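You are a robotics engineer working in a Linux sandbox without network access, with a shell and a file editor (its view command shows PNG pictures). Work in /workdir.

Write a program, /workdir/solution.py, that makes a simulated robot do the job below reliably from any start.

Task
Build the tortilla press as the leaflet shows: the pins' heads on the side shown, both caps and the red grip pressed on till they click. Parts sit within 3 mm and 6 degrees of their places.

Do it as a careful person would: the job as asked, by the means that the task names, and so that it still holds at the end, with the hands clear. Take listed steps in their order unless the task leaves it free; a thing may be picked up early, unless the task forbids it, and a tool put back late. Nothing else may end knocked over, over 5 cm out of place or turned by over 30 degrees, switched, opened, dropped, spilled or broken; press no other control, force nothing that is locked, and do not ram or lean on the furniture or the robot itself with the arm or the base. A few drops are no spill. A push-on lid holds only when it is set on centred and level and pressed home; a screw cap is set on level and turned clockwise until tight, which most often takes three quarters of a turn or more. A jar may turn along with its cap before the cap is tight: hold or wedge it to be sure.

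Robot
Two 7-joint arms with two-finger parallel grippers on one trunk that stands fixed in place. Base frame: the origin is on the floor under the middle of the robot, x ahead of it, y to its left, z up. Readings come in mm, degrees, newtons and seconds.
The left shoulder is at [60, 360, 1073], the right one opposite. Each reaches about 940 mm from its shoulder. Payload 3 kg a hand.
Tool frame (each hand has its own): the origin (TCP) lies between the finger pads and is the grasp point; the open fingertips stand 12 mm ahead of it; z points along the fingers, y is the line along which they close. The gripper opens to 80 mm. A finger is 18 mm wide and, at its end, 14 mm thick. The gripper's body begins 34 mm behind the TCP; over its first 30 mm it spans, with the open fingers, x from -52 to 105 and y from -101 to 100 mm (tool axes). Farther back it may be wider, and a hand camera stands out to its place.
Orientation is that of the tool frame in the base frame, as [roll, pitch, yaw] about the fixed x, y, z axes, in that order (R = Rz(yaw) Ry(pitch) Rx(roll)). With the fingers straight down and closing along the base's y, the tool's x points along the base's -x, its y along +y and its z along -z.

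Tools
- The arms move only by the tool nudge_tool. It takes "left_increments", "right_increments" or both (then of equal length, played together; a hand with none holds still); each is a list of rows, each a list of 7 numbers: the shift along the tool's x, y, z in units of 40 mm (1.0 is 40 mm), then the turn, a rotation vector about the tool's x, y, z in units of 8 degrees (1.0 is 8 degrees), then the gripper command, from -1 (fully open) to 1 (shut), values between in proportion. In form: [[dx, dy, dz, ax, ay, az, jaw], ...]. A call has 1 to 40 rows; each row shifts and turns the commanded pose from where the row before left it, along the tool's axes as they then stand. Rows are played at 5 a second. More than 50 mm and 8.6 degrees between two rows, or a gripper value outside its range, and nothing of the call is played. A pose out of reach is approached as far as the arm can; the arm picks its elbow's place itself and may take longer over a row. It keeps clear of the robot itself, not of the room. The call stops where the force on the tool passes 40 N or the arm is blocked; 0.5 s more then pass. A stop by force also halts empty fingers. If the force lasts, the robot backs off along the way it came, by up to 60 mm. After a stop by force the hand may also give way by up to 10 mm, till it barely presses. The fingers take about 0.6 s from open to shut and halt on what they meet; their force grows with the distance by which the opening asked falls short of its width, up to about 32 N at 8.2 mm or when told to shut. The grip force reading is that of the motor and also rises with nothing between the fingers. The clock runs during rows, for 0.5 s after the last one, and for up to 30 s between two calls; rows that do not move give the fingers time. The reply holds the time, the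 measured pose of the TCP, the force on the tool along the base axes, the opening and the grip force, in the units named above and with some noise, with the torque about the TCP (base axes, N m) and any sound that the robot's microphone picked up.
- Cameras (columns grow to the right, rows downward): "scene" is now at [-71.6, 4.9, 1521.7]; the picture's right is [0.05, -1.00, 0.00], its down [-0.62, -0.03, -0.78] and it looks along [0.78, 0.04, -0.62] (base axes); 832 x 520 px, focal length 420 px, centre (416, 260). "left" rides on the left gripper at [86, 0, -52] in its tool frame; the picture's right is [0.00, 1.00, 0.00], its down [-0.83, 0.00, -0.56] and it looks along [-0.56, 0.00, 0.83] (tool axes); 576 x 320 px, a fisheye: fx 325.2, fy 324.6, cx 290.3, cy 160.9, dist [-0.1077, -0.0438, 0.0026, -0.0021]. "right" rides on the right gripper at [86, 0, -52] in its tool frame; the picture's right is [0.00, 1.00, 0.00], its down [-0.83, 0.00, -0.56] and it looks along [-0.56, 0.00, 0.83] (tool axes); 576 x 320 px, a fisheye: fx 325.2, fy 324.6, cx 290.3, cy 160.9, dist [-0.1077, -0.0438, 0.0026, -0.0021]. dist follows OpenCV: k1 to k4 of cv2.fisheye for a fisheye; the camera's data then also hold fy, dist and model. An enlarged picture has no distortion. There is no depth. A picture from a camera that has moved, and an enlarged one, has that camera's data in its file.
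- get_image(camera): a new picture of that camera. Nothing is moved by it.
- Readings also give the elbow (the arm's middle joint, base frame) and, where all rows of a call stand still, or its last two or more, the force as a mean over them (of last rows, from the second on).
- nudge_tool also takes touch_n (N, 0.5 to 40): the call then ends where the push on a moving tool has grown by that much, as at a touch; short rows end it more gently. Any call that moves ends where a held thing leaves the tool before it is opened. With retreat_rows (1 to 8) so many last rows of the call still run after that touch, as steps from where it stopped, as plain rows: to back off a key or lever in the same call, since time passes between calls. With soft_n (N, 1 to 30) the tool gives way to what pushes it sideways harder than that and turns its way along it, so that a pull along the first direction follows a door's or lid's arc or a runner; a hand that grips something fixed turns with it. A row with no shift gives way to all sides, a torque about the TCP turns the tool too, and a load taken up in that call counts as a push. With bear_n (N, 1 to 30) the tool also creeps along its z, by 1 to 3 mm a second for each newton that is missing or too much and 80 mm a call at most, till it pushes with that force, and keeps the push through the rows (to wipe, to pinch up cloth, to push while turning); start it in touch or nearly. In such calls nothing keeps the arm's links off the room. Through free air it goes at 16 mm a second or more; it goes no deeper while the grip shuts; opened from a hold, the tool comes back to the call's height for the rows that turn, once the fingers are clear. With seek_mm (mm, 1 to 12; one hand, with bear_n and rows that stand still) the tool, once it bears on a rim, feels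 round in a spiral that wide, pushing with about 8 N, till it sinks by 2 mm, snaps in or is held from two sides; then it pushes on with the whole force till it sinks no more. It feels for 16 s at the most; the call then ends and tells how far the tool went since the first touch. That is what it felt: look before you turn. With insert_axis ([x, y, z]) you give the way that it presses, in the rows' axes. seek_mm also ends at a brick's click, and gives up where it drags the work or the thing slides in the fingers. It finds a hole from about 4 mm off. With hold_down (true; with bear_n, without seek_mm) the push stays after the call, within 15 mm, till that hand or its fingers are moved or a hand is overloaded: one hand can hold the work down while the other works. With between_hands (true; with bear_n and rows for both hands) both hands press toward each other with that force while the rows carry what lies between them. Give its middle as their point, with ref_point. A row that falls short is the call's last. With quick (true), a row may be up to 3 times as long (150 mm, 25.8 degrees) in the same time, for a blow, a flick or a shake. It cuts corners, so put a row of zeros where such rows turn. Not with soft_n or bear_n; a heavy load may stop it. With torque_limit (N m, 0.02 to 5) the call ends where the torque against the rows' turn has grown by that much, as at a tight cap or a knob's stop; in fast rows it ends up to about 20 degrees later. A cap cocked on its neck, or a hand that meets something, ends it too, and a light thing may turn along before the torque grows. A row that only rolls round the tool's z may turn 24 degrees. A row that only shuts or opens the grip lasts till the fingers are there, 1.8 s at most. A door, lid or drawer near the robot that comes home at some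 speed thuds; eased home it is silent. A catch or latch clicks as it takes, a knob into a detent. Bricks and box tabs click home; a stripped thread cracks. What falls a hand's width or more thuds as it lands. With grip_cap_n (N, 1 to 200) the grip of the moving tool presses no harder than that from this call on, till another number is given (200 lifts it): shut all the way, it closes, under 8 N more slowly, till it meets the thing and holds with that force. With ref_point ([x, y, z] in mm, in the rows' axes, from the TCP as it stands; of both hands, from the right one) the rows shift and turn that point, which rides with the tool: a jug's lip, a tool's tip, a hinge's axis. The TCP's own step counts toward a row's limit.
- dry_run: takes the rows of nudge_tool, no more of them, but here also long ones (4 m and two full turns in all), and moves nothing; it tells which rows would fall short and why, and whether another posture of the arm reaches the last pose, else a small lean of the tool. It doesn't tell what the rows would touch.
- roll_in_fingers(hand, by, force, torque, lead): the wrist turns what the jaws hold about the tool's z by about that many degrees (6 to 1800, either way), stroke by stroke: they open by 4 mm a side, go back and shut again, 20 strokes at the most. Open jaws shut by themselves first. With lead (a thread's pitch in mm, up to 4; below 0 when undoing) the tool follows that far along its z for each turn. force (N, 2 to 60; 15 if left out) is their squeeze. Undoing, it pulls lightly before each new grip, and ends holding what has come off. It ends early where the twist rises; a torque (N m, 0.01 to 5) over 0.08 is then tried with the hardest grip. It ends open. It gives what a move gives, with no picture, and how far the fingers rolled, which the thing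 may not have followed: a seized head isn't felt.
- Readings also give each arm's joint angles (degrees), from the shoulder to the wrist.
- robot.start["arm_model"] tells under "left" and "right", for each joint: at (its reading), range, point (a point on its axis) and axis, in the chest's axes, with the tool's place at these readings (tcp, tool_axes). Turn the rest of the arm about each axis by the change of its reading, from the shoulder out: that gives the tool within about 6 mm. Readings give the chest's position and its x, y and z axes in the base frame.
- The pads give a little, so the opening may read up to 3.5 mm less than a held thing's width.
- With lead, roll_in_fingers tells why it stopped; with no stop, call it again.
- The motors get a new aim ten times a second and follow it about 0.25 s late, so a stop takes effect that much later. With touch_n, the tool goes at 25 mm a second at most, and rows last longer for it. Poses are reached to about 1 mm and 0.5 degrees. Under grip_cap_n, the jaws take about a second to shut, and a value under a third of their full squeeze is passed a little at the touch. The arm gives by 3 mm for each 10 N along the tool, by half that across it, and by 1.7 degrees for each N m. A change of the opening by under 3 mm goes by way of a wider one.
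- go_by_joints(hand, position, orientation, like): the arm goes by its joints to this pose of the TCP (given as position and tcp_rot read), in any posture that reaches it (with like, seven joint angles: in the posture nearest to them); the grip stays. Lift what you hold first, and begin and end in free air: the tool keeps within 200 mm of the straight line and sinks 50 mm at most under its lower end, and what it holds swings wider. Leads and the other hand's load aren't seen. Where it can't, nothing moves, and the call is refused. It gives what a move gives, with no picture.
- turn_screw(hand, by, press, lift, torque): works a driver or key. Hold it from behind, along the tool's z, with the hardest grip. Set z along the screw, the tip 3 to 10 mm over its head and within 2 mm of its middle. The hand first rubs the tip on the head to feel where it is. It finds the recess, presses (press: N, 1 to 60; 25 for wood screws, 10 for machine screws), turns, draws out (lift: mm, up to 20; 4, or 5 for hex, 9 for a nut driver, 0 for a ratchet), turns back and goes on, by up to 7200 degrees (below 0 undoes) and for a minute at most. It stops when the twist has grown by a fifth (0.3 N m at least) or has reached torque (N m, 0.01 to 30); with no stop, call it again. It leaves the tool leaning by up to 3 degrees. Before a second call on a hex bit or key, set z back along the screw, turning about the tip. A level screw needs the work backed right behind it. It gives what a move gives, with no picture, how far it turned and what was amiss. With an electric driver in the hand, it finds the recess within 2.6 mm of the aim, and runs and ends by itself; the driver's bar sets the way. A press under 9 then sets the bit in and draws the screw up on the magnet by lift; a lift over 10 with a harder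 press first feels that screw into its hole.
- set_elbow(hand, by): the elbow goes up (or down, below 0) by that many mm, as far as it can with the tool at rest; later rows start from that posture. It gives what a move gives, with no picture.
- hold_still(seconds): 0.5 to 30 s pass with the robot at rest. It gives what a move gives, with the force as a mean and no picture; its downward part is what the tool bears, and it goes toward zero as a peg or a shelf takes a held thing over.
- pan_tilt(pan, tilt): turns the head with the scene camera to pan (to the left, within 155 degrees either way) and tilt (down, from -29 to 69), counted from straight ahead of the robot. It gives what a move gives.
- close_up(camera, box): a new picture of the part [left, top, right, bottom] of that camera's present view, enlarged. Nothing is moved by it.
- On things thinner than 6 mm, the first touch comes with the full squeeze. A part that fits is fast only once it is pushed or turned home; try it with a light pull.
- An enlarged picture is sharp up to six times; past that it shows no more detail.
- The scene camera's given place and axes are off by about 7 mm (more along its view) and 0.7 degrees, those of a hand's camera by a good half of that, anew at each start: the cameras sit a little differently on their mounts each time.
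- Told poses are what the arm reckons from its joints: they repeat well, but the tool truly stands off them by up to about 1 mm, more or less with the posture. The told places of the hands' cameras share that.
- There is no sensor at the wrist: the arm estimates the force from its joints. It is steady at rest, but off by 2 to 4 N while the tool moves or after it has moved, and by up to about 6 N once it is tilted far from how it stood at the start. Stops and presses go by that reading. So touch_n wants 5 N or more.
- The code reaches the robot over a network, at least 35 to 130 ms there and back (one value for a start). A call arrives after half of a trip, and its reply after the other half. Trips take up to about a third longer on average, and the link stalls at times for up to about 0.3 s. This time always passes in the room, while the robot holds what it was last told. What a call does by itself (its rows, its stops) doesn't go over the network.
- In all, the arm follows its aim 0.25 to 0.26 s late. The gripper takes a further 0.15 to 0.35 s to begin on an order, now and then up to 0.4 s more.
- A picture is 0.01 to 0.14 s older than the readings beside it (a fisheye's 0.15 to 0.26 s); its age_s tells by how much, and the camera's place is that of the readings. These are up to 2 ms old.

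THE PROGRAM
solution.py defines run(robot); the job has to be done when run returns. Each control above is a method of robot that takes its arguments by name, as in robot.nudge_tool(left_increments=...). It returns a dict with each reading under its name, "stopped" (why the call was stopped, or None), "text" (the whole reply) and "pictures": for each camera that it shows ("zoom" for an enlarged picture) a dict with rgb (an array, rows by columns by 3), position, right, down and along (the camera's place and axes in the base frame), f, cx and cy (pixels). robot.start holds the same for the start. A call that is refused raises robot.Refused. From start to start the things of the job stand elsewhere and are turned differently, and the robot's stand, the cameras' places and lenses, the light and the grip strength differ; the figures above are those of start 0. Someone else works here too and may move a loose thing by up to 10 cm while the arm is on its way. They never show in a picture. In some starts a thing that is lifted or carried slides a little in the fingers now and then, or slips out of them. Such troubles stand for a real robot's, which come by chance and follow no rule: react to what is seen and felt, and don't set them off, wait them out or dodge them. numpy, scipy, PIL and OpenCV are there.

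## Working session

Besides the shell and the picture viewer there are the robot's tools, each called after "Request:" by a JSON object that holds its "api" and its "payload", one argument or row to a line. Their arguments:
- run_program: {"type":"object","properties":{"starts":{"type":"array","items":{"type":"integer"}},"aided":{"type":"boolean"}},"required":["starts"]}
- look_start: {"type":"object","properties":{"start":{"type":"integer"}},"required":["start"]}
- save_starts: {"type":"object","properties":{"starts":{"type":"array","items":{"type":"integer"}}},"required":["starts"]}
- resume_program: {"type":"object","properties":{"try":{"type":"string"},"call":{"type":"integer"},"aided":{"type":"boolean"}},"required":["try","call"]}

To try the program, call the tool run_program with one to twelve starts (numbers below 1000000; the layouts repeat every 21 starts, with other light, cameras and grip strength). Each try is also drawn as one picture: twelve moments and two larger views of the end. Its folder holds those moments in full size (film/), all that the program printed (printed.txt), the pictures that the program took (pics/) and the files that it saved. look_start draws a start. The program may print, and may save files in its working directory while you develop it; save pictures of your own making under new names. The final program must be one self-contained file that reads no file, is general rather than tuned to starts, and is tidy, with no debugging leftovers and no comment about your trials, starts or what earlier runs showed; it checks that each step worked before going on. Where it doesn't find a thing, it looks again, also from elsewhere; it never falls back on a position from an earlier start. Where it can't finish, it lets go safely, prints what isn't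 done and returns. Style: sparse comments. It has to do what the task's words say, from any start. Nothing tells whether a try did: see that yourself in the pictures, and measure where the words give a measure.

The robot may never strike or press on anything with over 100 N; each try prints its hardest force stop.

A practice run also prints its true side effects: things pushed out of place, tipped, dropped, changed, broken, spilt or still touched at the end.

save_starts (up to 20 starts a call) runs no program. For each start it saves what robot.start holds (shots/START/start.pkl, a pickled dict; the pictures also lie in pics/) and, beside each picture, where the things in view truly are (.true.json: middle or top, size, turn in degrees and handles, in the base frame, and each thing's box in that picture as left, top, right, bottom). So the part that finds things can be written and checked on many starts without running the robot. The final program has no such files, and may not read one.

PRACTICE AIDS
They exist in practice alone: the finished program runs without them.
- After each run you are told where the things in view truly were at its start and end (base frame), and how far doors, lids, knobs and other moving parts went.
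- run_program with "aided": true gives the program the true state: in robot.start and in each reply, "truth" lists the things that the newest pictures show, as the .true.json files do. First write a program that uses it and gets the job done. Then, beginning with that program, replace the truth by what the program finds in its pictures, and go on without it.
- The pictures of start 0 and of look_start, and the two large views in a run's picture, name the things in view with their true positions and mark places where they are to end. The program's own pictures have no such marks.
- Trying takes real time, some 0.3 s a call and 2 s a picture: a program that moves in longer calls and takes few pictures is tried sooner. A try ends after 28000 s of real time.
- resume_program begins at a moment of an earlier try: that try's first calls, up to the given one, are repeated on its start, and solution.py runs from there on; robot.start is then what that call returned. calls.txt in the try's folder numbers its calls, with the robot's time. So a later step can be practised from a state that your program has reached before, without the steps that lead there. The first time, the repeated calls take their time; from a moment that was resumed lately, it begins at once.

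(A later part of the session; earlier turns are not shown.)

```bash
cd /workdir; ls; cat build.py; cat src/a_shapes.py
```

```text
build.py
h1.py
k1.py
lib0.py
m1.pkl
m1.py
m2.pkl
m2.py
m3.pkl
m3.py
meas.py
mont.py
pics
runs
shots
solution.py
src
start0
t1.py
t2.py
t3.py
t4.py
tile.py
import glob,sys
s=''.join(open(f).read() for f in sorted(glob.glob('/workdir/src/[a-h]_*.py')))
for extra in sys.argv[1:]: s+='\n\n'+open(extra).read()
open('/workdir/solution.py','w').write(s)
compile(s,'solution.py','exec')
"""Builds the tortilla press. Lengths are in mm, angles in degrees, poses are 4 x 4 matrices."""
import itertools

import cv2
import numpy as np
from numpy.linalg import inv, norm
from scipy.spatial.transform import Rotation

X, Y, Z = np.eye(3)


class Setback(Exception):
    """A step did not work out; it may be tried again."""


# ---------------------------------------------------------------- geometry

def rot(vector):
    return Rotation.from_rotvec(np.array(vector, float), degrees=True).as_matrix()


def turn_of(R):
    return Rotation.from_matrix(R[:3, :3]).as_rotvec(degrees=True)


def frame(p=(0, 0, 0), R=np.eye(3)):
    T = np.eye(4)
    T[:3, :3], T[:3, 3] = R, p
    return T


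def level(x, y, z, yaw=0):
    return frame((x, y, z), rot(Z * yaw))


def shifted(T, by):
    return frame(T[:3, 3] + by, T[:3, :3])


def turned(T, vector, pivot=None):
    pivot = T[:3, 3] if pivot is None else pivot
    R = rot(vector)
    return frame(pivot + R @ (T[:3, 3] - pivot), R @ T[:3, :3])


def apply(T, points):
    return np.asarray(points) @ T[:3, :3].T + T[:3, 3]


def unit(v):
    return v / np.maximum(norm(v, axis=-1, keepdims=True), 1e-9)


def yaw_of(T):
    return np.degrees(np.arctan2(T[1, 0], T[0, 0]))


def wrap(angle, period=360):
    return (angle + period / 2) % period - period / 2


def swing(a, b):
    """The shortest turn that takes direction a to direction b."""
    axis = np.cross(a, b)
    return unit(axis) * np.degrees(np.arctan2(norm(axis), a @ b))


def apart(A, B):
    return norm(A[:3, 3] - B[:3, 3]), norm(turn_of(inv(A) @ B))


def grid(*axes):
    return np.stack(np.meshgrid(*axes, indexing='ij'), -1).reshape(-1, len(axes))


def spread(reach, step):
    n = int(np.ceil(reach / step))
    return np.arange(-n, n + 1) * step


def thinned(array, most):
    return array[np.linspace(0, len(array) - 1, min(most, len(array))).astype(int)]


# ---------------------------------------------------------------- shapes of the parts

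def arc(u, v, radius, start, end, n):
    a = np.radians(np.linspace(start, end, n))
    return np.c_[u + radius * np.cos(a), v + radius * np.sin(a)]


def polygon(n, flats, phase):
    return arc(0, 0, flats / 2 / np.cos(np.pi / n), phase, phase + 360, n + 1)[:-1]


def disc(diameter, u=0, v=0):
    return arc(u, v, diameter / 2, 0, 360, 25)[:-1]


def rect(u0, u1, v0, v1):
    return np.array([[u0, v0], [u1, v0], [u1, v1], [u0, v1]], float)


def rounded(u0, u1, v0, v1, r):
    corners = rect(u0 + r, u1 - r, v0 + r, v1 - r)
    return np.vstack([arc(u, v, r, 180 + 90 * i, 270 + 90 * i, 4) for i, (u, v) in enumerate(corners)])


def lift(profile, axis, w):
    return np.insert(profile, axis, w, axis=1)


class Solid:
    """A convex profile drawn out along an axis, with bevelled ends."""

    def __init__(self, profile, axis, lo, hi, colour=None, bevels=(0, 0)):
        mid, half = (profile.max(0) + profile.min(0)) / 2, np.ptp(profile, axis=0) / 2
        layers = [(lo, bevels[0]), (lo + bevels[0], 0), (hi - bevels[1], 0), (hi, bevels[1])]
        rings = np.array([lift(mid + (profile - mid) * (1 - b / half), axis, w) for w, b in dict.fromkeys(layers)])
        ahead = np.roll(rings, -1, 1)
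        sides = unit(np.cross(ahead[:-1] - rings[:-1], rings[1:] - rings[:-1]))
        sides *= np.sign(((rings[:-1] - rings.mean((0, 1))) * sides).sum(-1))[..., None]
        end = lift(0 * profile, axis, 1)[None]
        faces = np.concatenate([-end, sides, end])
        around = np.stack([rings, ahead, faces[:-1], faces[1:]], 2)
        along = np.stack([rings[:-1], rings[1:], sides, np.roll(sides, 1, 1)], 2)
        self.edges = np.concatenate([around, along]).reshape(-1, 4, 3)
        self.normals = np.vstack([sides.reshape(-1, 3), -end[0, 0], end[0, 0]])
        self.offsets = np.r_[(sides * rings[:-1]).sum(-1).ravel(), -lo, hi]
        self.lo, self.hi = rings.min((0, 1)), rings.max((0, 1))
        self.colour = colour

    def distance(self, points):
        outside = norm(np.maximum(np.maximum(self.lo - points, points - self.hi), 0), axis=1)
        near = outside < 25
        outside[near] = np.maximum(np.where(outside[near] > 0, outside[near], -np.inf),
                                   (points[near] @ self.normals.T - self.offsets).max(1))
        return outside

    def blocks(self, points, rays):
        hit = norm(np.cross((self.lo + self.hi) / 2 - points, rays), axis=1) < norm(self.hi - self.lo) / 2
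        rate = rays[hit] @ self.normals.T
        t = (self.offsets - 0.15 - points[hit] @ self.normals.T) / np.where(abs(rate) < 1e-9, 1e-9, rate)
        hit[hit] = np.maximum(np.where(rate < 0, t, 0).max(1), 0) < np.where(rate >= 0, t, 1e9).min(1)
        return hit


def mark(a, b, normal):
    """Lines drawn on a face."""
    a, b, normal = np.broadcast_arrays(np.atleast_2d(a), b, normal)
    return np.stack([a, b, normal, normal], 1).astype(float)


def hole(diameter, u, v, axis, w, side):
    ring = lift(disc(diameter, u, v), axis, w)
    return mark(ring, np.roll(ring, -1, 0), np.eye(3)[axis] * side)


def groove(profile, x):
    ring = lift(profile, 0, x)
    ahead = np.roll(ring, -1, 0)
    return mark(ring, ahead, unit((ring + ahead) * [0, 1, 1]))


class Shape:
    """Solids and marks, with points on their edges and inside them for matching pictures."""

    def __init__(self, solids, marks=(), step=2.0, height=0.0, period=None, outline=True):
        self.solids, self.height, self.period = solids, height, period
        features = [s.edges for s in solids if outline] + list(marks)
        edges = np.concatenate(features)
        counts = np.maximum(1, np.round(norm(edges[:, 1] - edges[:, 0], axis=1) / step)).astype(int)
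        a, b, self.face1, self.face2 = np.repeat(edges, counts, 0).transpose(1, 0, 2)
        self.points = a + (b - a) * np.concatenate([(np.arange(n) + 0.5) / n for n in counts])[:, None]
        self.tangents = unit(b - a)
        self.feature = np.repeat(np.repeat(np.arange(len(features)), list(map(len, features))), counts)
        self.drawn = self.feature >= len(features) - len(marks)
        self.sharp = (self.face1 * self.face2).sum(1) < 0.87
        self.lo, self.hi = np.min([s.lo for s in solids], 0), np.max([s.hi for s in solids], 0)
        self.centre, self.radius = (self.lo + self.hi) / 2, norm(self.hi - self.lo) / 2
        self.corners = grid(*zip(self.lo, self.hi))
        self.skin = thinned(self.points[~self.drawn], 400)
        self.inner = {}
        for colour in sorted({s.colour for s in solids} - {None}):
            own = [s for s in solids if s.colour == colour]
            cloud = np.vstack([s.lo + (s.hi - s.lo) * grid(*[np.linspace(0.1, 0.9, 5)] * 3) for s in own])
            self.inner[colour] = thinned(cloud[np.min([s.distance(cloud) for s in own], 0) < -0.5], 97)

    def distance(self, points):
        return np.min([s.distance(points) for s in self.solids], 0)


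def base_shape():
    solids = [Solid(rounded(-126, 126, -85, 85, 2.3), 2, 0, 32.6, 'brown', (1.9, 1.9)),
              Solid(rect(118, 122, 30, 93.9), 1, -17, 17, 'brown')]
    marks = []
    for (x, top, z), y in itertools.product([(-109.2, 78.7, 62.6), (105.2, 110, 94)], (-25.05, 25.05)):
        profile = np.vstack([[[x - 17, 30], [x + 17, 30]], arc(x + 7, top - 10, 10, 0, 90, 7),
                             arc(x - 7, top - 10, 10, 90, 180, 7)])
        solids.append(Solid(profile, 1, y - 8.05, y + 8.05, 'brown', (1, 1)))
        for side in (-1, 1):
            marks.append(hole(11.2, x, z, 1, y + 8.05 * side, side))
    return Shape(solids, marks)


def plate_shape():
    arm = np.vstack([[[35.2, 20.2], [35.2, 41.5]], arc(-92.65, 30.85, 10.65, 90, 270, 13)])
    return Shape([Solid(rounded(-72.8, 103.6, -85, 85, 6), 2, 0, 20.2, 'brown', (2, 2)),
                  Solid(arm, 1, -16, 16, 'beech', (0.5, 0.5)),
                  Solid(disc(16, -53.3), 2, 40, 50, None, (0, 0.5))]
                 + [Solid(disc(8, 71.7, y), 2, 19, 32.1, 'beech', (0, 0.5)) for y in (-15, 15)],
                 [hole(11.1, -91.3, 30.3, 1, 16 * side, side) for side in (-1, 1)])


def block_shape():
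    return Shape([Solid(rect(-20, 20, -28, 28), 2, -15, 15, 'teal', (1, 1))],
                 [hole(10.9, 0, y, 2, 15 * side, side) for y in (-15, 15) for side in (-1, 1)], 1.2, 15)


def lever_shape():
    bar = np.vstack([[[-99, 11], [-99, -11]], arc(116, 0, 11, -90, 90, 13)])
    return Shape([Solid(bar, 1, -16, 16, 'beech', (0.95, 0.95)), Solid(disc(9.8), 0, -127, -98, None, (0.9, 0))],
                 [hole(11.1, 116, 0, 1, 16 * side, side) for side in (-1, 1)], 2, 11)


def socket_shape(profile, length, colour, bore, band):
    return Shape([Solid(profile, 0, -length / 2, length / 2, colour, (0.8, 0.8))],
                 [hole(bore + 1.6, 0, 0, 0, length / 2, 1), groove(profile, band)],
                 1, profile[:, 1].max(), 360 / len(profile))


def pin_solids(y=0, z=0):
    return [Solid(polygon(6, 19, 0) + [y, z], 0, -48.5, -30.4, 'steel', (1, 1)),
            Solid(disc(8, y, z), 0, -31.5, 47.8, 'steel', (0, 1.1))]


def rest_solids():
    return [Solid(rect(x0, x1, -60, 60), 2, z0, z1, 'beech')
            for x0, x1, z0, z1 in [(-49.5, 24, 0, 4.5), (-15.8, -7.8, 4, 16.7), (16.2, 24, 4, 16.7)]]


def leaflet_shape():
    def on_face(y, z):
        return [z * 148 / 265 - 0.1, y, z]
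    face = unit(np.array([-265, 0, 148.0]))
    lines = [mark(on_face(-201, z), on_face(202, z), face) for z in (8, 85, 162, 238)]
    lines += [mark(on_face(y, 85), on_face(y, 238), face) for y in (-201, -100, 0.5, 101, 202)]
    return Shape([Solid(np.array([[0, 0], [193, 0], [148, 265.0]]), 1, -210, 210)], lines, 5)


def finger_shape(width):
    """Both fingers in the tool frame; the marks are the sharp edges of their pads."""
    solids, marks = [], []
    for side in (-1, 1):
        def at(x, y, z):
            return [x, side * (width / 2 + y), z]
        tip, shank = rect(0, 14.6, -6.3, 10.5), np.array([[8.3, -6.3], [16, -6.3], [27, -21], [27, -34], [14, -34]])
        solids += [Solid((p + [width / 2, 0]) * [side, 1], 0, -x, x) for p, x in ((tip, 9), (shank, 10))]
        marks += [mark(a, b, X) for a, b in [
            (at(8.8, 9.3, -5.3), at(8.8, 9.3, 6)), (at(8.8, 2, 8.9), at(8.8, 12, 8.9)),
            (at(8.8, 2, -6.3), at(8.8, 8, -6.3)), (at(-8.7, 1, -6.3), at(-8.7, 7.3, -6.3)),
            (at(7.8, 8.3, -6.3), at(-7.7, 8.3, -6.3))]]
    return Shape(solids, marks, 0.5, outline=False)


SHAPES = {
    'base': base_shape(), 'plate': plate_shape(), 'block': block_shape(), 'lever': lever_shape(),
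    'grip': socket_shape(polygon(8, 28, 22.5), 85, 'red', 10.9, 12.5),
    'cap': socket_shape(polygon(6, 19, 0), 20, 'brass', 8.8, -4),
    'pin': Shape(pin_solids(), (), 1, 9.5, 60), 'leaflet': leaflet_shape(), 'rest': Shape(rest_solids()),
    'full rest': Shape(rest_solids() + pin_solids(-28, 14.7) + pin_solids(28, 14.7)),
}


class Thing:
    """A part or a piece of the room. It lies loose, or goes along with its carrier: a hand or the base."""

    def __init__(self, kind):
        self.kind, self.shape = kind, SHAPES[kind]
        self.carrier = self.local = None
        self.done = False

    @property
    def pose(self):
        return self.local if self.carrier is None else self.carrier.pose @ self.local

    @pose.setter
    def pose(self, T):
        self.local = T if self.carrier is None else inv(self.carrier.pose) @ T

    def attach(self, carrier):
        T = self.pose
        self.carrier = carrier
        self.pose = T
```

```bash
cd /workdir; cat src/b_vision.py; cat src/c_room.py
```

```text
# ---------------------------------------------------------------- pictures

# Mean and spread of log(red / green) and log(green / blue), against the grey of the room.
COLOURS = {'brown': (0.37, 0.25, 0.10, 0.13), 'beech': (0.19, 0.32, 0.08, 0.11), 'teal': (-0.60, -0.02, 0.25, 0.12),
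           'red': (0.88, 0.12, 0.25, 0.15), 'brass': (0.20, 0.80, 0.12, 0.28), 'steel': (0.01, 0.0, 0.08, 0.10)}


def logs(rgb):
    return np.log(rgb.astype(np.float32) + 8)


def chroma(rgb):
    return -np.diff(logs(rgb), axis=-1)


def grey_of(rgb):
    tones = chroma(rgb[::3, ::3])[(rgb[::3, ::3].min(-1) > 50) & (rgb[::3, ::3].max(-1) < 245)]
    grey = np.median(tones, 0)
    for reach in (0.2, 0.1, 0.06):
        grey = np.median(tones[norm(tones - grey, axis=1) < reach], 0)
    return grey


def likeness(tones, colour):
    model = np.array(COLOURS[colour], np.float32)
    return np.exp(-0.5 * (((tones - model[:2]) / model[2:]) ** 2).sum(-1))


def edge_maps(rgb):
    """Edge strength from 0 to 1 for each of eight directions of the normal."""
    image = cv2.GaussianBlur(np.log(rgb.astype(np.float32) + 25), (0, 0), 0.7)
    gx, gy = (cv2.Sobel(image, cv2.CV_32F, *d, scale=1 / 8) for d in ((1, 0), (0, 1)))
    xx, xy, yy = (gx * gx).sum(-1), (gx * gy).sum(-1), (gy * gy).sum(-1)
    maps = []
    for a in np.arange(8) * np.pi / 8:
        across = np.cos(a) ** 2 * xx + np.sin(2 * a) * xy + np.sin(a) ** 2 * yy
        strength = np.maximum(across - 4 * (xx + yy - across), 0)
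        maps.append((strength / (strength + 0.045 ** 2)).astype(np.float32))
    return maps


class Shot:
    """A picture without distortion, and the pose of its camera."""

    def __init__(self, rgb, f, centre, pose, grey, screen=()):
        self.rgb, self.f, self.centre, self.pose, self.grey = rgb, f, np.array(centre), pose, grey
        self.screen = list(screen)
        self.size = np.array(rgb.shape[1::-1])
        self.smooth = cv2.GaussianBlur(rgb.astype(np.float32) / 100, (0, 0), 0.9)

    def project(self, points):
        q = (points - self.pose[:3, 3]) @ self.pose[:3, :3]
        return self.centre + self.f * q[..., :2] / np.maximum(q[..., 2:], 5)

    def inside(self, pixels, border=4):
        return ((pixels > border) & (pixels < self.size - 1 - border)).all(-1)

    def scale(self, points):
        return self.f / max(np.median((points - self.pose[:3, 3]) @ self.pose[:3, 2]), 20)

    def sample(self, image, pixels):
        return cv2.remap(image, pixels.astype(np.float32), None, cv2.INTER_LINEAR, borderMode=cv2.BORDER_REPLICATE)

    def from_above(self, image, xs, ys, z):
        return self.sample(image, self.project(grid(xs, ys, [z])).reshape(len(xs), len(ys), 2))

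    def hidden(self, points, cover):
        rays, hit = unit(self.pose[:3, 3] - points), np.zeros(len(points), bool)
        for shape, T in cover:
            near = ~hit & (norm(np.cross(apply(T, shape.centre) - points, rays), axis=1) < shape.radius)
            if near.any():
                p, r = apply(inv(T), points[near]), rays[near] @ T[:3, :3]
                hit[near] = np.any([s.blocks(p, r) for s in shape.solids], 0)
        return hit

    def edges(self, shape, T, cover=(), most=900):
        """The edge points of a shape that this picture should show, their normals in it, and their weights."""
        rays = unit(apply(inv(T), self.pose[:3, 3]) - shape.points)
        a, b = (shape.face1 * rays).sum(1), (shape.face2 * rays).sum(1)
        outline = (a > 0) != (b > 0)
        shown = outline | ((shape.sharp | shape.drawn) & (np.minimum(a, b) > 0.12))
        index = np.flatnonzero(shown & self.inside(self.project(apply(T, shape.points))))
        sizes = np.bincount(shape.feature[index])
        # Small features get more than their share of the points: they tell one end from the other.
        share = 1.3 * most / np.sqrt(sizes[shape.feature[index]]) / max(np.sqrt(sizes).sum(), 1)
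        index = index[np.diff(np.cumsum(np.minimum(share, 1)).astype(int), prepend=0) > 0]
        if len(shape.skin):
            index = index[~self.hidden(apply(T, shape.points[index]), [(shape, T), *self.screen, *cover])]
        points = apply(T, shape.points[index])
        along = unit(self.project(points + 0.01 * shape.tangents[index] @ T[:3, :3].T) - self.project(points))
        return shape.points[index], along[:, ::-1] * [1, -1], np.where(outline | shape.drawn, 1, 0.4)[index]

    def steps(self, pixels, normals, reach):
        """Offsets and heights of the five strongest changes along each normal."""
        k = np.arange(-reach - 2, reach + 3)
        line = pixels[:, None] + k[:, None] * normals[:, None]
        sideways = (normals[:, ::-1] * [1, -1])[:, None]
        profile = np.mean([self.sample(self.smooth, line + o * sideways) for o in (-2, -1, 0, 1, 2)], 0)
        change = norm(profile[:, 2:] - profile[:, :-2], axis=-1)
        a, b, c = change[:, :-2], change[:, 1:-1], change[:, 2:]
        heights = np.where((b > a) & (b >= c), b, 0)
        offsets = k[2:-2] + 0.5 * (a - c) / np.minimum(a - 2 * b + c, -1e-6)
        best = np.argsort(-heights, 1)[:, :5]
        return np.take_along_axis(offsets, best, 1), np.take_along_axis(heights, best, 1)


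class Matcher:
    """Scores many poses of a shape against the edges and colours in a part of a picture."""

    def __init__(self, shot, shape, around, reach, step):
        self.shot, self.shape = shot, shape
        pixels = shot.project(around + grid(*[[-1, 1]] * 3) * (reach + shape.radius))
        self.origin = np.clip(pixels.min(0), 0, shot.size - 16).astype(int)
        end = np.clip(pixels.max(0), self.origin + 16, shot.size).astype(int)
        crop = shot.rgb[self.origin[1]:end[1], self.origin[0]:end[0]]
        zoom = min(1, 2.2 / (step * shot.scale(around[None])))
        self.size = np.maximum(np.round((end - self.origin) * zoom), 8).astype(int)
        self.zoom = self.size / (end - self.origin)
        small = cv2.resize(crop, tuple(map(int, self.size)), interpolation=cv2.INTER_AREA)
        maps = [(m + cv2.dilate(m, np.ones((3, 3)))) / 2 for m in edge_maps(small)]
        maps += [likeness(chroma(small) - shot.grey, colour) for colour in shape.inner]
        self.maps = np.pad(maps, ((0, 0), (1, 1), (1, 1)), constant_values=0.25)

    def lookup(self, layers, points, shifts):
        R, shot = self.shot.pose[:3, :3], self.shot
        q = ((points - shot.pose[:3, 3]) @ R).astype(np.float32) + (shifts @ R).astype(np.float32)[:, None]
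        scale = shot.f / np.maximum(q[..., 2], 5)
        u, v = (np.clip((q[..., i] * scale + shot.centre[i] - self.origin[i] + 0.5) * self.zoom[i] + 1,
                        0, self.size[i] + 1).astype(int) for i in (0, 1))
        return self.maps[layers, v, u]

    def scores(self, T, shifts, cover=()):
        shot, shape = self.shot, self.shape
        points, normals, weights = shot.edges(shape, T, cover, 160)
        if len(points) < 12:
            return np.zeros(len(shifts))
        layers = np.round(np.arctan2(normals[:, 1], normals[:, 0]) * 8 / np.pi).astype(int) % 8
        score = self.lookup(layers, apply(T, points), shifts) @ weights / weights.sum()
        tints = []
        for layer, (colour, cloud) in enumerate(shape.inner.items(), 8):
            rays = unit(apply(inv(T), shot.pose[:3, 3]) - cloud)
            covered = np.any([s.blocks(cloud, rays) & (s.colour != colour) for s in shape.solids], 0)
            cloud = apply(T, cloud[~covered])
            cloud = cloud[~shot.hidden(cloud, shot.screen + list(cover)) & shot.inside(shot.project(cloud))]
            if len(cloud) > 5:
                tints.append(self.lookup(layer, thinned(cloud, 30), shifts).mean(1))
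        return score * (0.4 + 0.6 * np.minimum(np.mean(tints, 0) / 0.6, 1)) if tints else score


def search(shot, shape, guesses, shifts, step, cover=lambda T: (), keep=3):
    """The best few distinct poses among the guesses, each tried at all shifts."""
    matcher = Matcher(shot, shape, apply(guesses[0], shape.centre), abs(shifts).max(), step)
    found = []
    for T in guesses:
        scores = matcher.scores(T, shifts, cover(T))
        found.append((scores.max(), shifted(T, shifts[scores.argmax()])))
    best = []
    for score, T in sorted(found, key=lambda f: -f[0]):
        if len(best) < keep and all(np.max(np.divide(apart(T, B), (4 * step, 20))) > 1 for _, B in best):
            best.append((score, T))
    return best


def fit(shots, shape, T, sigmas, reach, axes=np.eye(3), prior=None, pivot=None, cover=lambda T: ()):
    """Pulls a pose onto the edges in the pictures; gives it with the share of its edges that are found.

    sigmas tell how far it may shift along and turn about the axes from the prior pose.
    """
    prior = T if prior is None else prior
    pivot = prior[:3, 3] if pivot is None else pivot
    both = np.kron(np.eye(2), axes)
    stiffness = both @ np.diag(np.array(sigmas, float) ** -2) @ both.T
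    scales = [shot.scale(apply(T, shape.corners)) for shot in shots]
    support = 0
    for width in np.geomspace(max(reach, 0.8 / max(scales)), 0.8 / max(scales), 6):
        seen = []
        for shot, scale in zip(shots, scales):
            points, normals, weights = shot.edges(shape, T, cover(T))
            if len(points) >= 12:
                pixels, blur = shot.project(apply(T, points)), max(0.8, width * scale)
                steps = shot.steps(pixels, normals, int(np.clip(2.5 * blur, 3, 60)))
                seen.append((shot, points, normals, weights, pixels, blur, max(1.3, 0.3 * scale), *steps))
        if not seen:
            return T, 0
        for _ in range(3):
            carried = T @ inv(prior)
            hub = apply(carried, pivot)
            H, g, hits, total = stiffness.copy(), -stiffness @ np.r_[hub - pivot, turn_of(carried)], 0, 0
            for shot, points, normals, weights, pixels, blur, tolerance, offsets, heights in seen:
                world, R = apply(T, points), shot.pose[:3, :3]
                now = shot.project(world)
                errors = offsets - ((now - pixels) * normals).sum(1)[:, None]
                merits = np.clip(heights / 0.2, 0, 1) * (heights > 0.03) * np.exp(-0.5 * (errors / blur) ** 2)
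                error, merit = errors[np.arange(len(now)), merits.argmax(1)], merits.max(1)
                slope = np.c_[normals * shot.f, -((now - shot.centre) * normals).sum(1)] @ R.T
                slope /= ((world - shot.pose[:3, 3]) @ R[:, 2])[:, None]
                J = np.c_[slope, np.radians(np.cross(world - hub, slope))]
                w = 0.3 * merit * weights / blur ** 2
                H, g = H + J.T @ (J * w[:, None]), g + J.T @ (w * error)
                hits += weights @ (np.clip(heights / 0.1, 0, 1) * (heights > 0.03) * (abs(errors) < tolerance)).max(1)
                total += weights.sum()
            move = np.linalg.solve(H, g)
            T, support = shifted(turned(T, move[3:], hub), move[:3]), hits / total
    return T, support


# ---------------------------------------------------------------- the counter and what lies on it

COUNTER_HEIGHT, COUNTER_DEPTH = 915, 480
TINTS = {'base': 'brown', 'plate': 'brown', 'block': 'teal', 'lever': 'beech', 'grip': 'red', 'rest': 'beech',
         'cap': 'brass', 'pin': 'steel'}
PIN_SLOTS = [frame((0, y, 14.7)) for y in (-28, 28)]


def stances(kind):
    """The ways in which a part can lie on a level face; the usual one comes first."""
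    usual = frame((0, 0, SHAPES[kind].height))
    return {'pin': [frame((0, 0, 7.4), rot(Y * 4))],
            'cap': [usual, frame((0, 0, 10), rot(Y * 90)), frame((0, 0, 10), rot(Y * -90))],
            'block': [usual, frame((0, 0, 20), rot(Y * 90)), frame((0, 0, 28), rot(X * 90))],
            'lever': [usual, frame((0, 0, 16), rot(X * 90))]}.get(kind, [usual])


def camera_pose(picture):
    axes = Rotation.from_matrix(np.c_[picture['right'], picture['down'], picture['along']]).as_matrix()
    return frame(picture['position'], axes)


class Room:
    """What is known of the counter and the things on it."""

    def __init__(self):
        kinds = ['leaflet', 'base', 'plate', 'block', 'lever', 'grip', 'rest', 'cap', 'cap', 'pin', 'pin']
        self.things = [Thing(kind) for kind in kinds]
        self.leaflet, self.base, self.plate, self.block, self.lever, self.grip, self.rest = self.things[:7]
        self.top, self.front, self.right = COUNTER_HEIGHT, None, None

    def known(self, *but):
        return [t for t in self.things if t.local is not None and t not in but]

    def cover(self, thing, riders_only=False):
        """What may hide a thing, for any pose that it is tried in."""
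        def shapes(T):
            return [(t.shape, T @ t.local if t.carrier is thing else t.pose) for t in self.known(thing)
                    if t.carrier is thing or not riders_only]
        return shapes

    def find_counter(self, shot):
        """The front edge is the long line that has the widest blank stretch behind it; it ends at the right corner."""
        xs, ys = np.arange(330, 1000, 2.0), np.arange(550, -800, -2.0)
        strength = cv2.dilate(edge_maps(shot.from_above(shot.rgb, xs, ys, self.top))[4], np.ones((3, 1)))
        rows, columns = np.indices(strength.shape, np.float32)
        sheared = np.array([shot.sample(strength, np.dstack([columns, rows + slope * ys / 2]))
                            for slope in np.linspace(-0.06, 0.06, 31)])
        lines = np.percentile(sheared[..., ys > -300], 25, axis=2)
        marked = np.r_[np.flatnonzero(lines.max(0) > 0.25), len(xs)]
        if len(marked) < 2 or np.diff(marked).max() < 100:
            raise Setback('the edge of the counter is not in view')
        last = marked[np.diff(marked).argmax()]
        near = slice(max(last - 5, 0), last + 1)
        slope, row = np.unravel_index(sheared[:, near][..., ys > -300].mean(2).argmax(), lines[:, near].shape)
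        line = sheared[slope, near][row]
        self.front, self.right = xs[near][row], ys[np.where(ys > -200, 0, line - 0.2).cumsum().argmax()]

    def settle(self, shot, thing, T, reach, slack=1.0):
        """Fits the pose of a thing that lies on something; slack is how well its height is known."""
        tilt = 2.5 if thing.kind == 'pin' else 0.3
        return fit([shot], thing.shape, T, (10, 10, slack, tilt, tilt, 5), reach, cover=self.cover(thing))

    def match(self, shot, thing, guess, reach, turn, slack=1.0):
        """The best pose near a guess, and a merit from 0 to 1."""
        shape = thing.shape
        step = max(min(shape.radius / 9, 4.5) * (1 if reach > 12 else 0.6), 1.5 / shot.scale(guess[None, :3, 3]))
        yaws = spread(turn, min(np.degrees(1.3 * step / shape.radius), 8))
        shifts = grid(spread(reach, step), spread(reach, step), [0])
        found = search(shot, shape, [turned(guess, Z * a) for a in yaws], shifts, step,
                       self.cover(thing, turn > 20))
        best = guess, 0
        for score, T in found:
            if score > 0.8 * found[0][0]:
                T, support = self.settle(shot, thing, T, step, slack)
                best = max(best, (T, np.sqrt(score * support)), key=lambda b: b[1])
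        return best

    def spots(self, shot, thing, z, count=4):
        """Where the picture has the colour of a thing, apart from the things that are accounted for."""
        free = np.ones(shot.rgb.shape[:2], np.float32)
        for other in self.known(thing):
            for solid in other.shape.solids:
                outline = cv2.convexHull(shot.project(apply(other.pose, solid.edges[:, 0])).astype(np.int32))
                if solid.colour in (None, TINTS[thing.kind]) or thing.kind == 'pin':
                    cv2.fillConvexPoly(free, outline, 0)
        xs, ys = self.front + np.arange(0, COUNTER_DEPTH, 2.0), self.right + np.arange(0, 1300, 2.0)
        view = shot.from_above(shot.rgb, xs, ys, z)
        heat = likeness(chroma(view) - shot.grey, TINTS[thing.kind])
        heat *= shot.from_above(cv2.erode(free, np.ones((7, 7))), xs, ys, z)
        edgy = np.max(edge_maps(view), 0)
        heat *= edgy if thing.kind == 'pin' else np.minimum(cv2.GaussianBlur(edgy, (0, 0), 12) * 25, 1)
        heat = cv2.GaussianBlur(heat, (0, 0), thing.shape.radius / 5, borderType=cv2.BORDER_CONSTANT)
        for _ in range(count):
            i, j = np.unravel_index(heat.argmax(), heat.shape)
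            yield xs[i], ys[j]
            cv2.circle(heat, (int(j), int(i)), int(thing.shape.radius / 2.5 + 4), 0, -1)

    def is_free(self, thing, T):
        if apply(T, thing.shape.centre)[0] > self.front + COUNTER_DEPTH:
            return False
        return all(t.shape.distance(apply(inv(t.pose) @ T, thing.shape.skin)).min() > -7
                   and norm(t.pose[:3, 3] - T[:3, 3]) > 8 for t in self.known(thing) if t.carrier is not thing)

    def guesses(self, shot, thing):
        """Poses to start from when a thing could be anywhere, each with how far to shift and turn it."""
        if thing.kind == 'leaflet':
            for y in range(0, 800, 160):
                yield level(self.front + 285, y, self.top), 90, 4
            return
        if thing.kind == 'pin' and self.rest.local is not None:
            for slot in PIN_SLOTS:
                yield self.rest.pose @ slot, 6, 4
        for stance in stances(thing.kind):
            height = apply(stance, thing.shape.centre)[2] if thing.shape.radius < 100 else 25
            for x, y in self.spots(shot, thing, self.top + height):
                yield level(x, y, self.top) @ stance, 0.35 * thing.shape.radius + 9, 180

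    def find(self, shot, thing, slack):
        best = None, 0.45
        thing.local = None
        if thing is self.rest and not any(t.kind == 'pin' for t in self.known()):
            thing.shape = SHAPES['full rest']
        for guess, reach, turn in self.guesses(shot, thing):
            T, merit = self.match(shot, thing, guess, reach, turn, slack)
            if merit > best[1] and self.is_free(thing, T):
                best = T, merit
            if best[1] > (0.55 if thing.kind == 'pin' else 0.68):
                break
        thing.shape = SHAPES[thing.kind]
        thing.local, thing.merit = best

    def survey(self, shot, slack=2.0):
        """Confirms where the loose things were, and looks all over the counter for those that are not there."""
        loose = [t for t in self.things if t.carrier is None]
        lost = [t for t in loose if t.local is None]
        for thing in [t for t in loose if t not in lost]:
            T, merit = self.match(shot, thing, thing.pose, 8, 3, slack)
            if merit < 0.52:
                lost.append(thing)
            elif apart(T, thing.pose)[0] > 4:
                thing.pose = T
        for thing in lost:
            thing.local = None
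        for thing in sorted(lost, key=self.things.index):
            self.find(shot, thing, slack)

    def register(self, shot, seen):
        """The error in the pose of the scene camera, from where its picture puts the base and where that truly is."""
        T, support = fit([shot], self.base.shape, seen, (6, 6, 9, 0.6, 0.6, 0.6), 2, shot.pose[:3, :3],
                         self.base.pose, shot.pose[:3, 3], self.cover(self.base))
        return inv(shot.pose) @ self.base.pose @ inv(T) @ shot.pose
```

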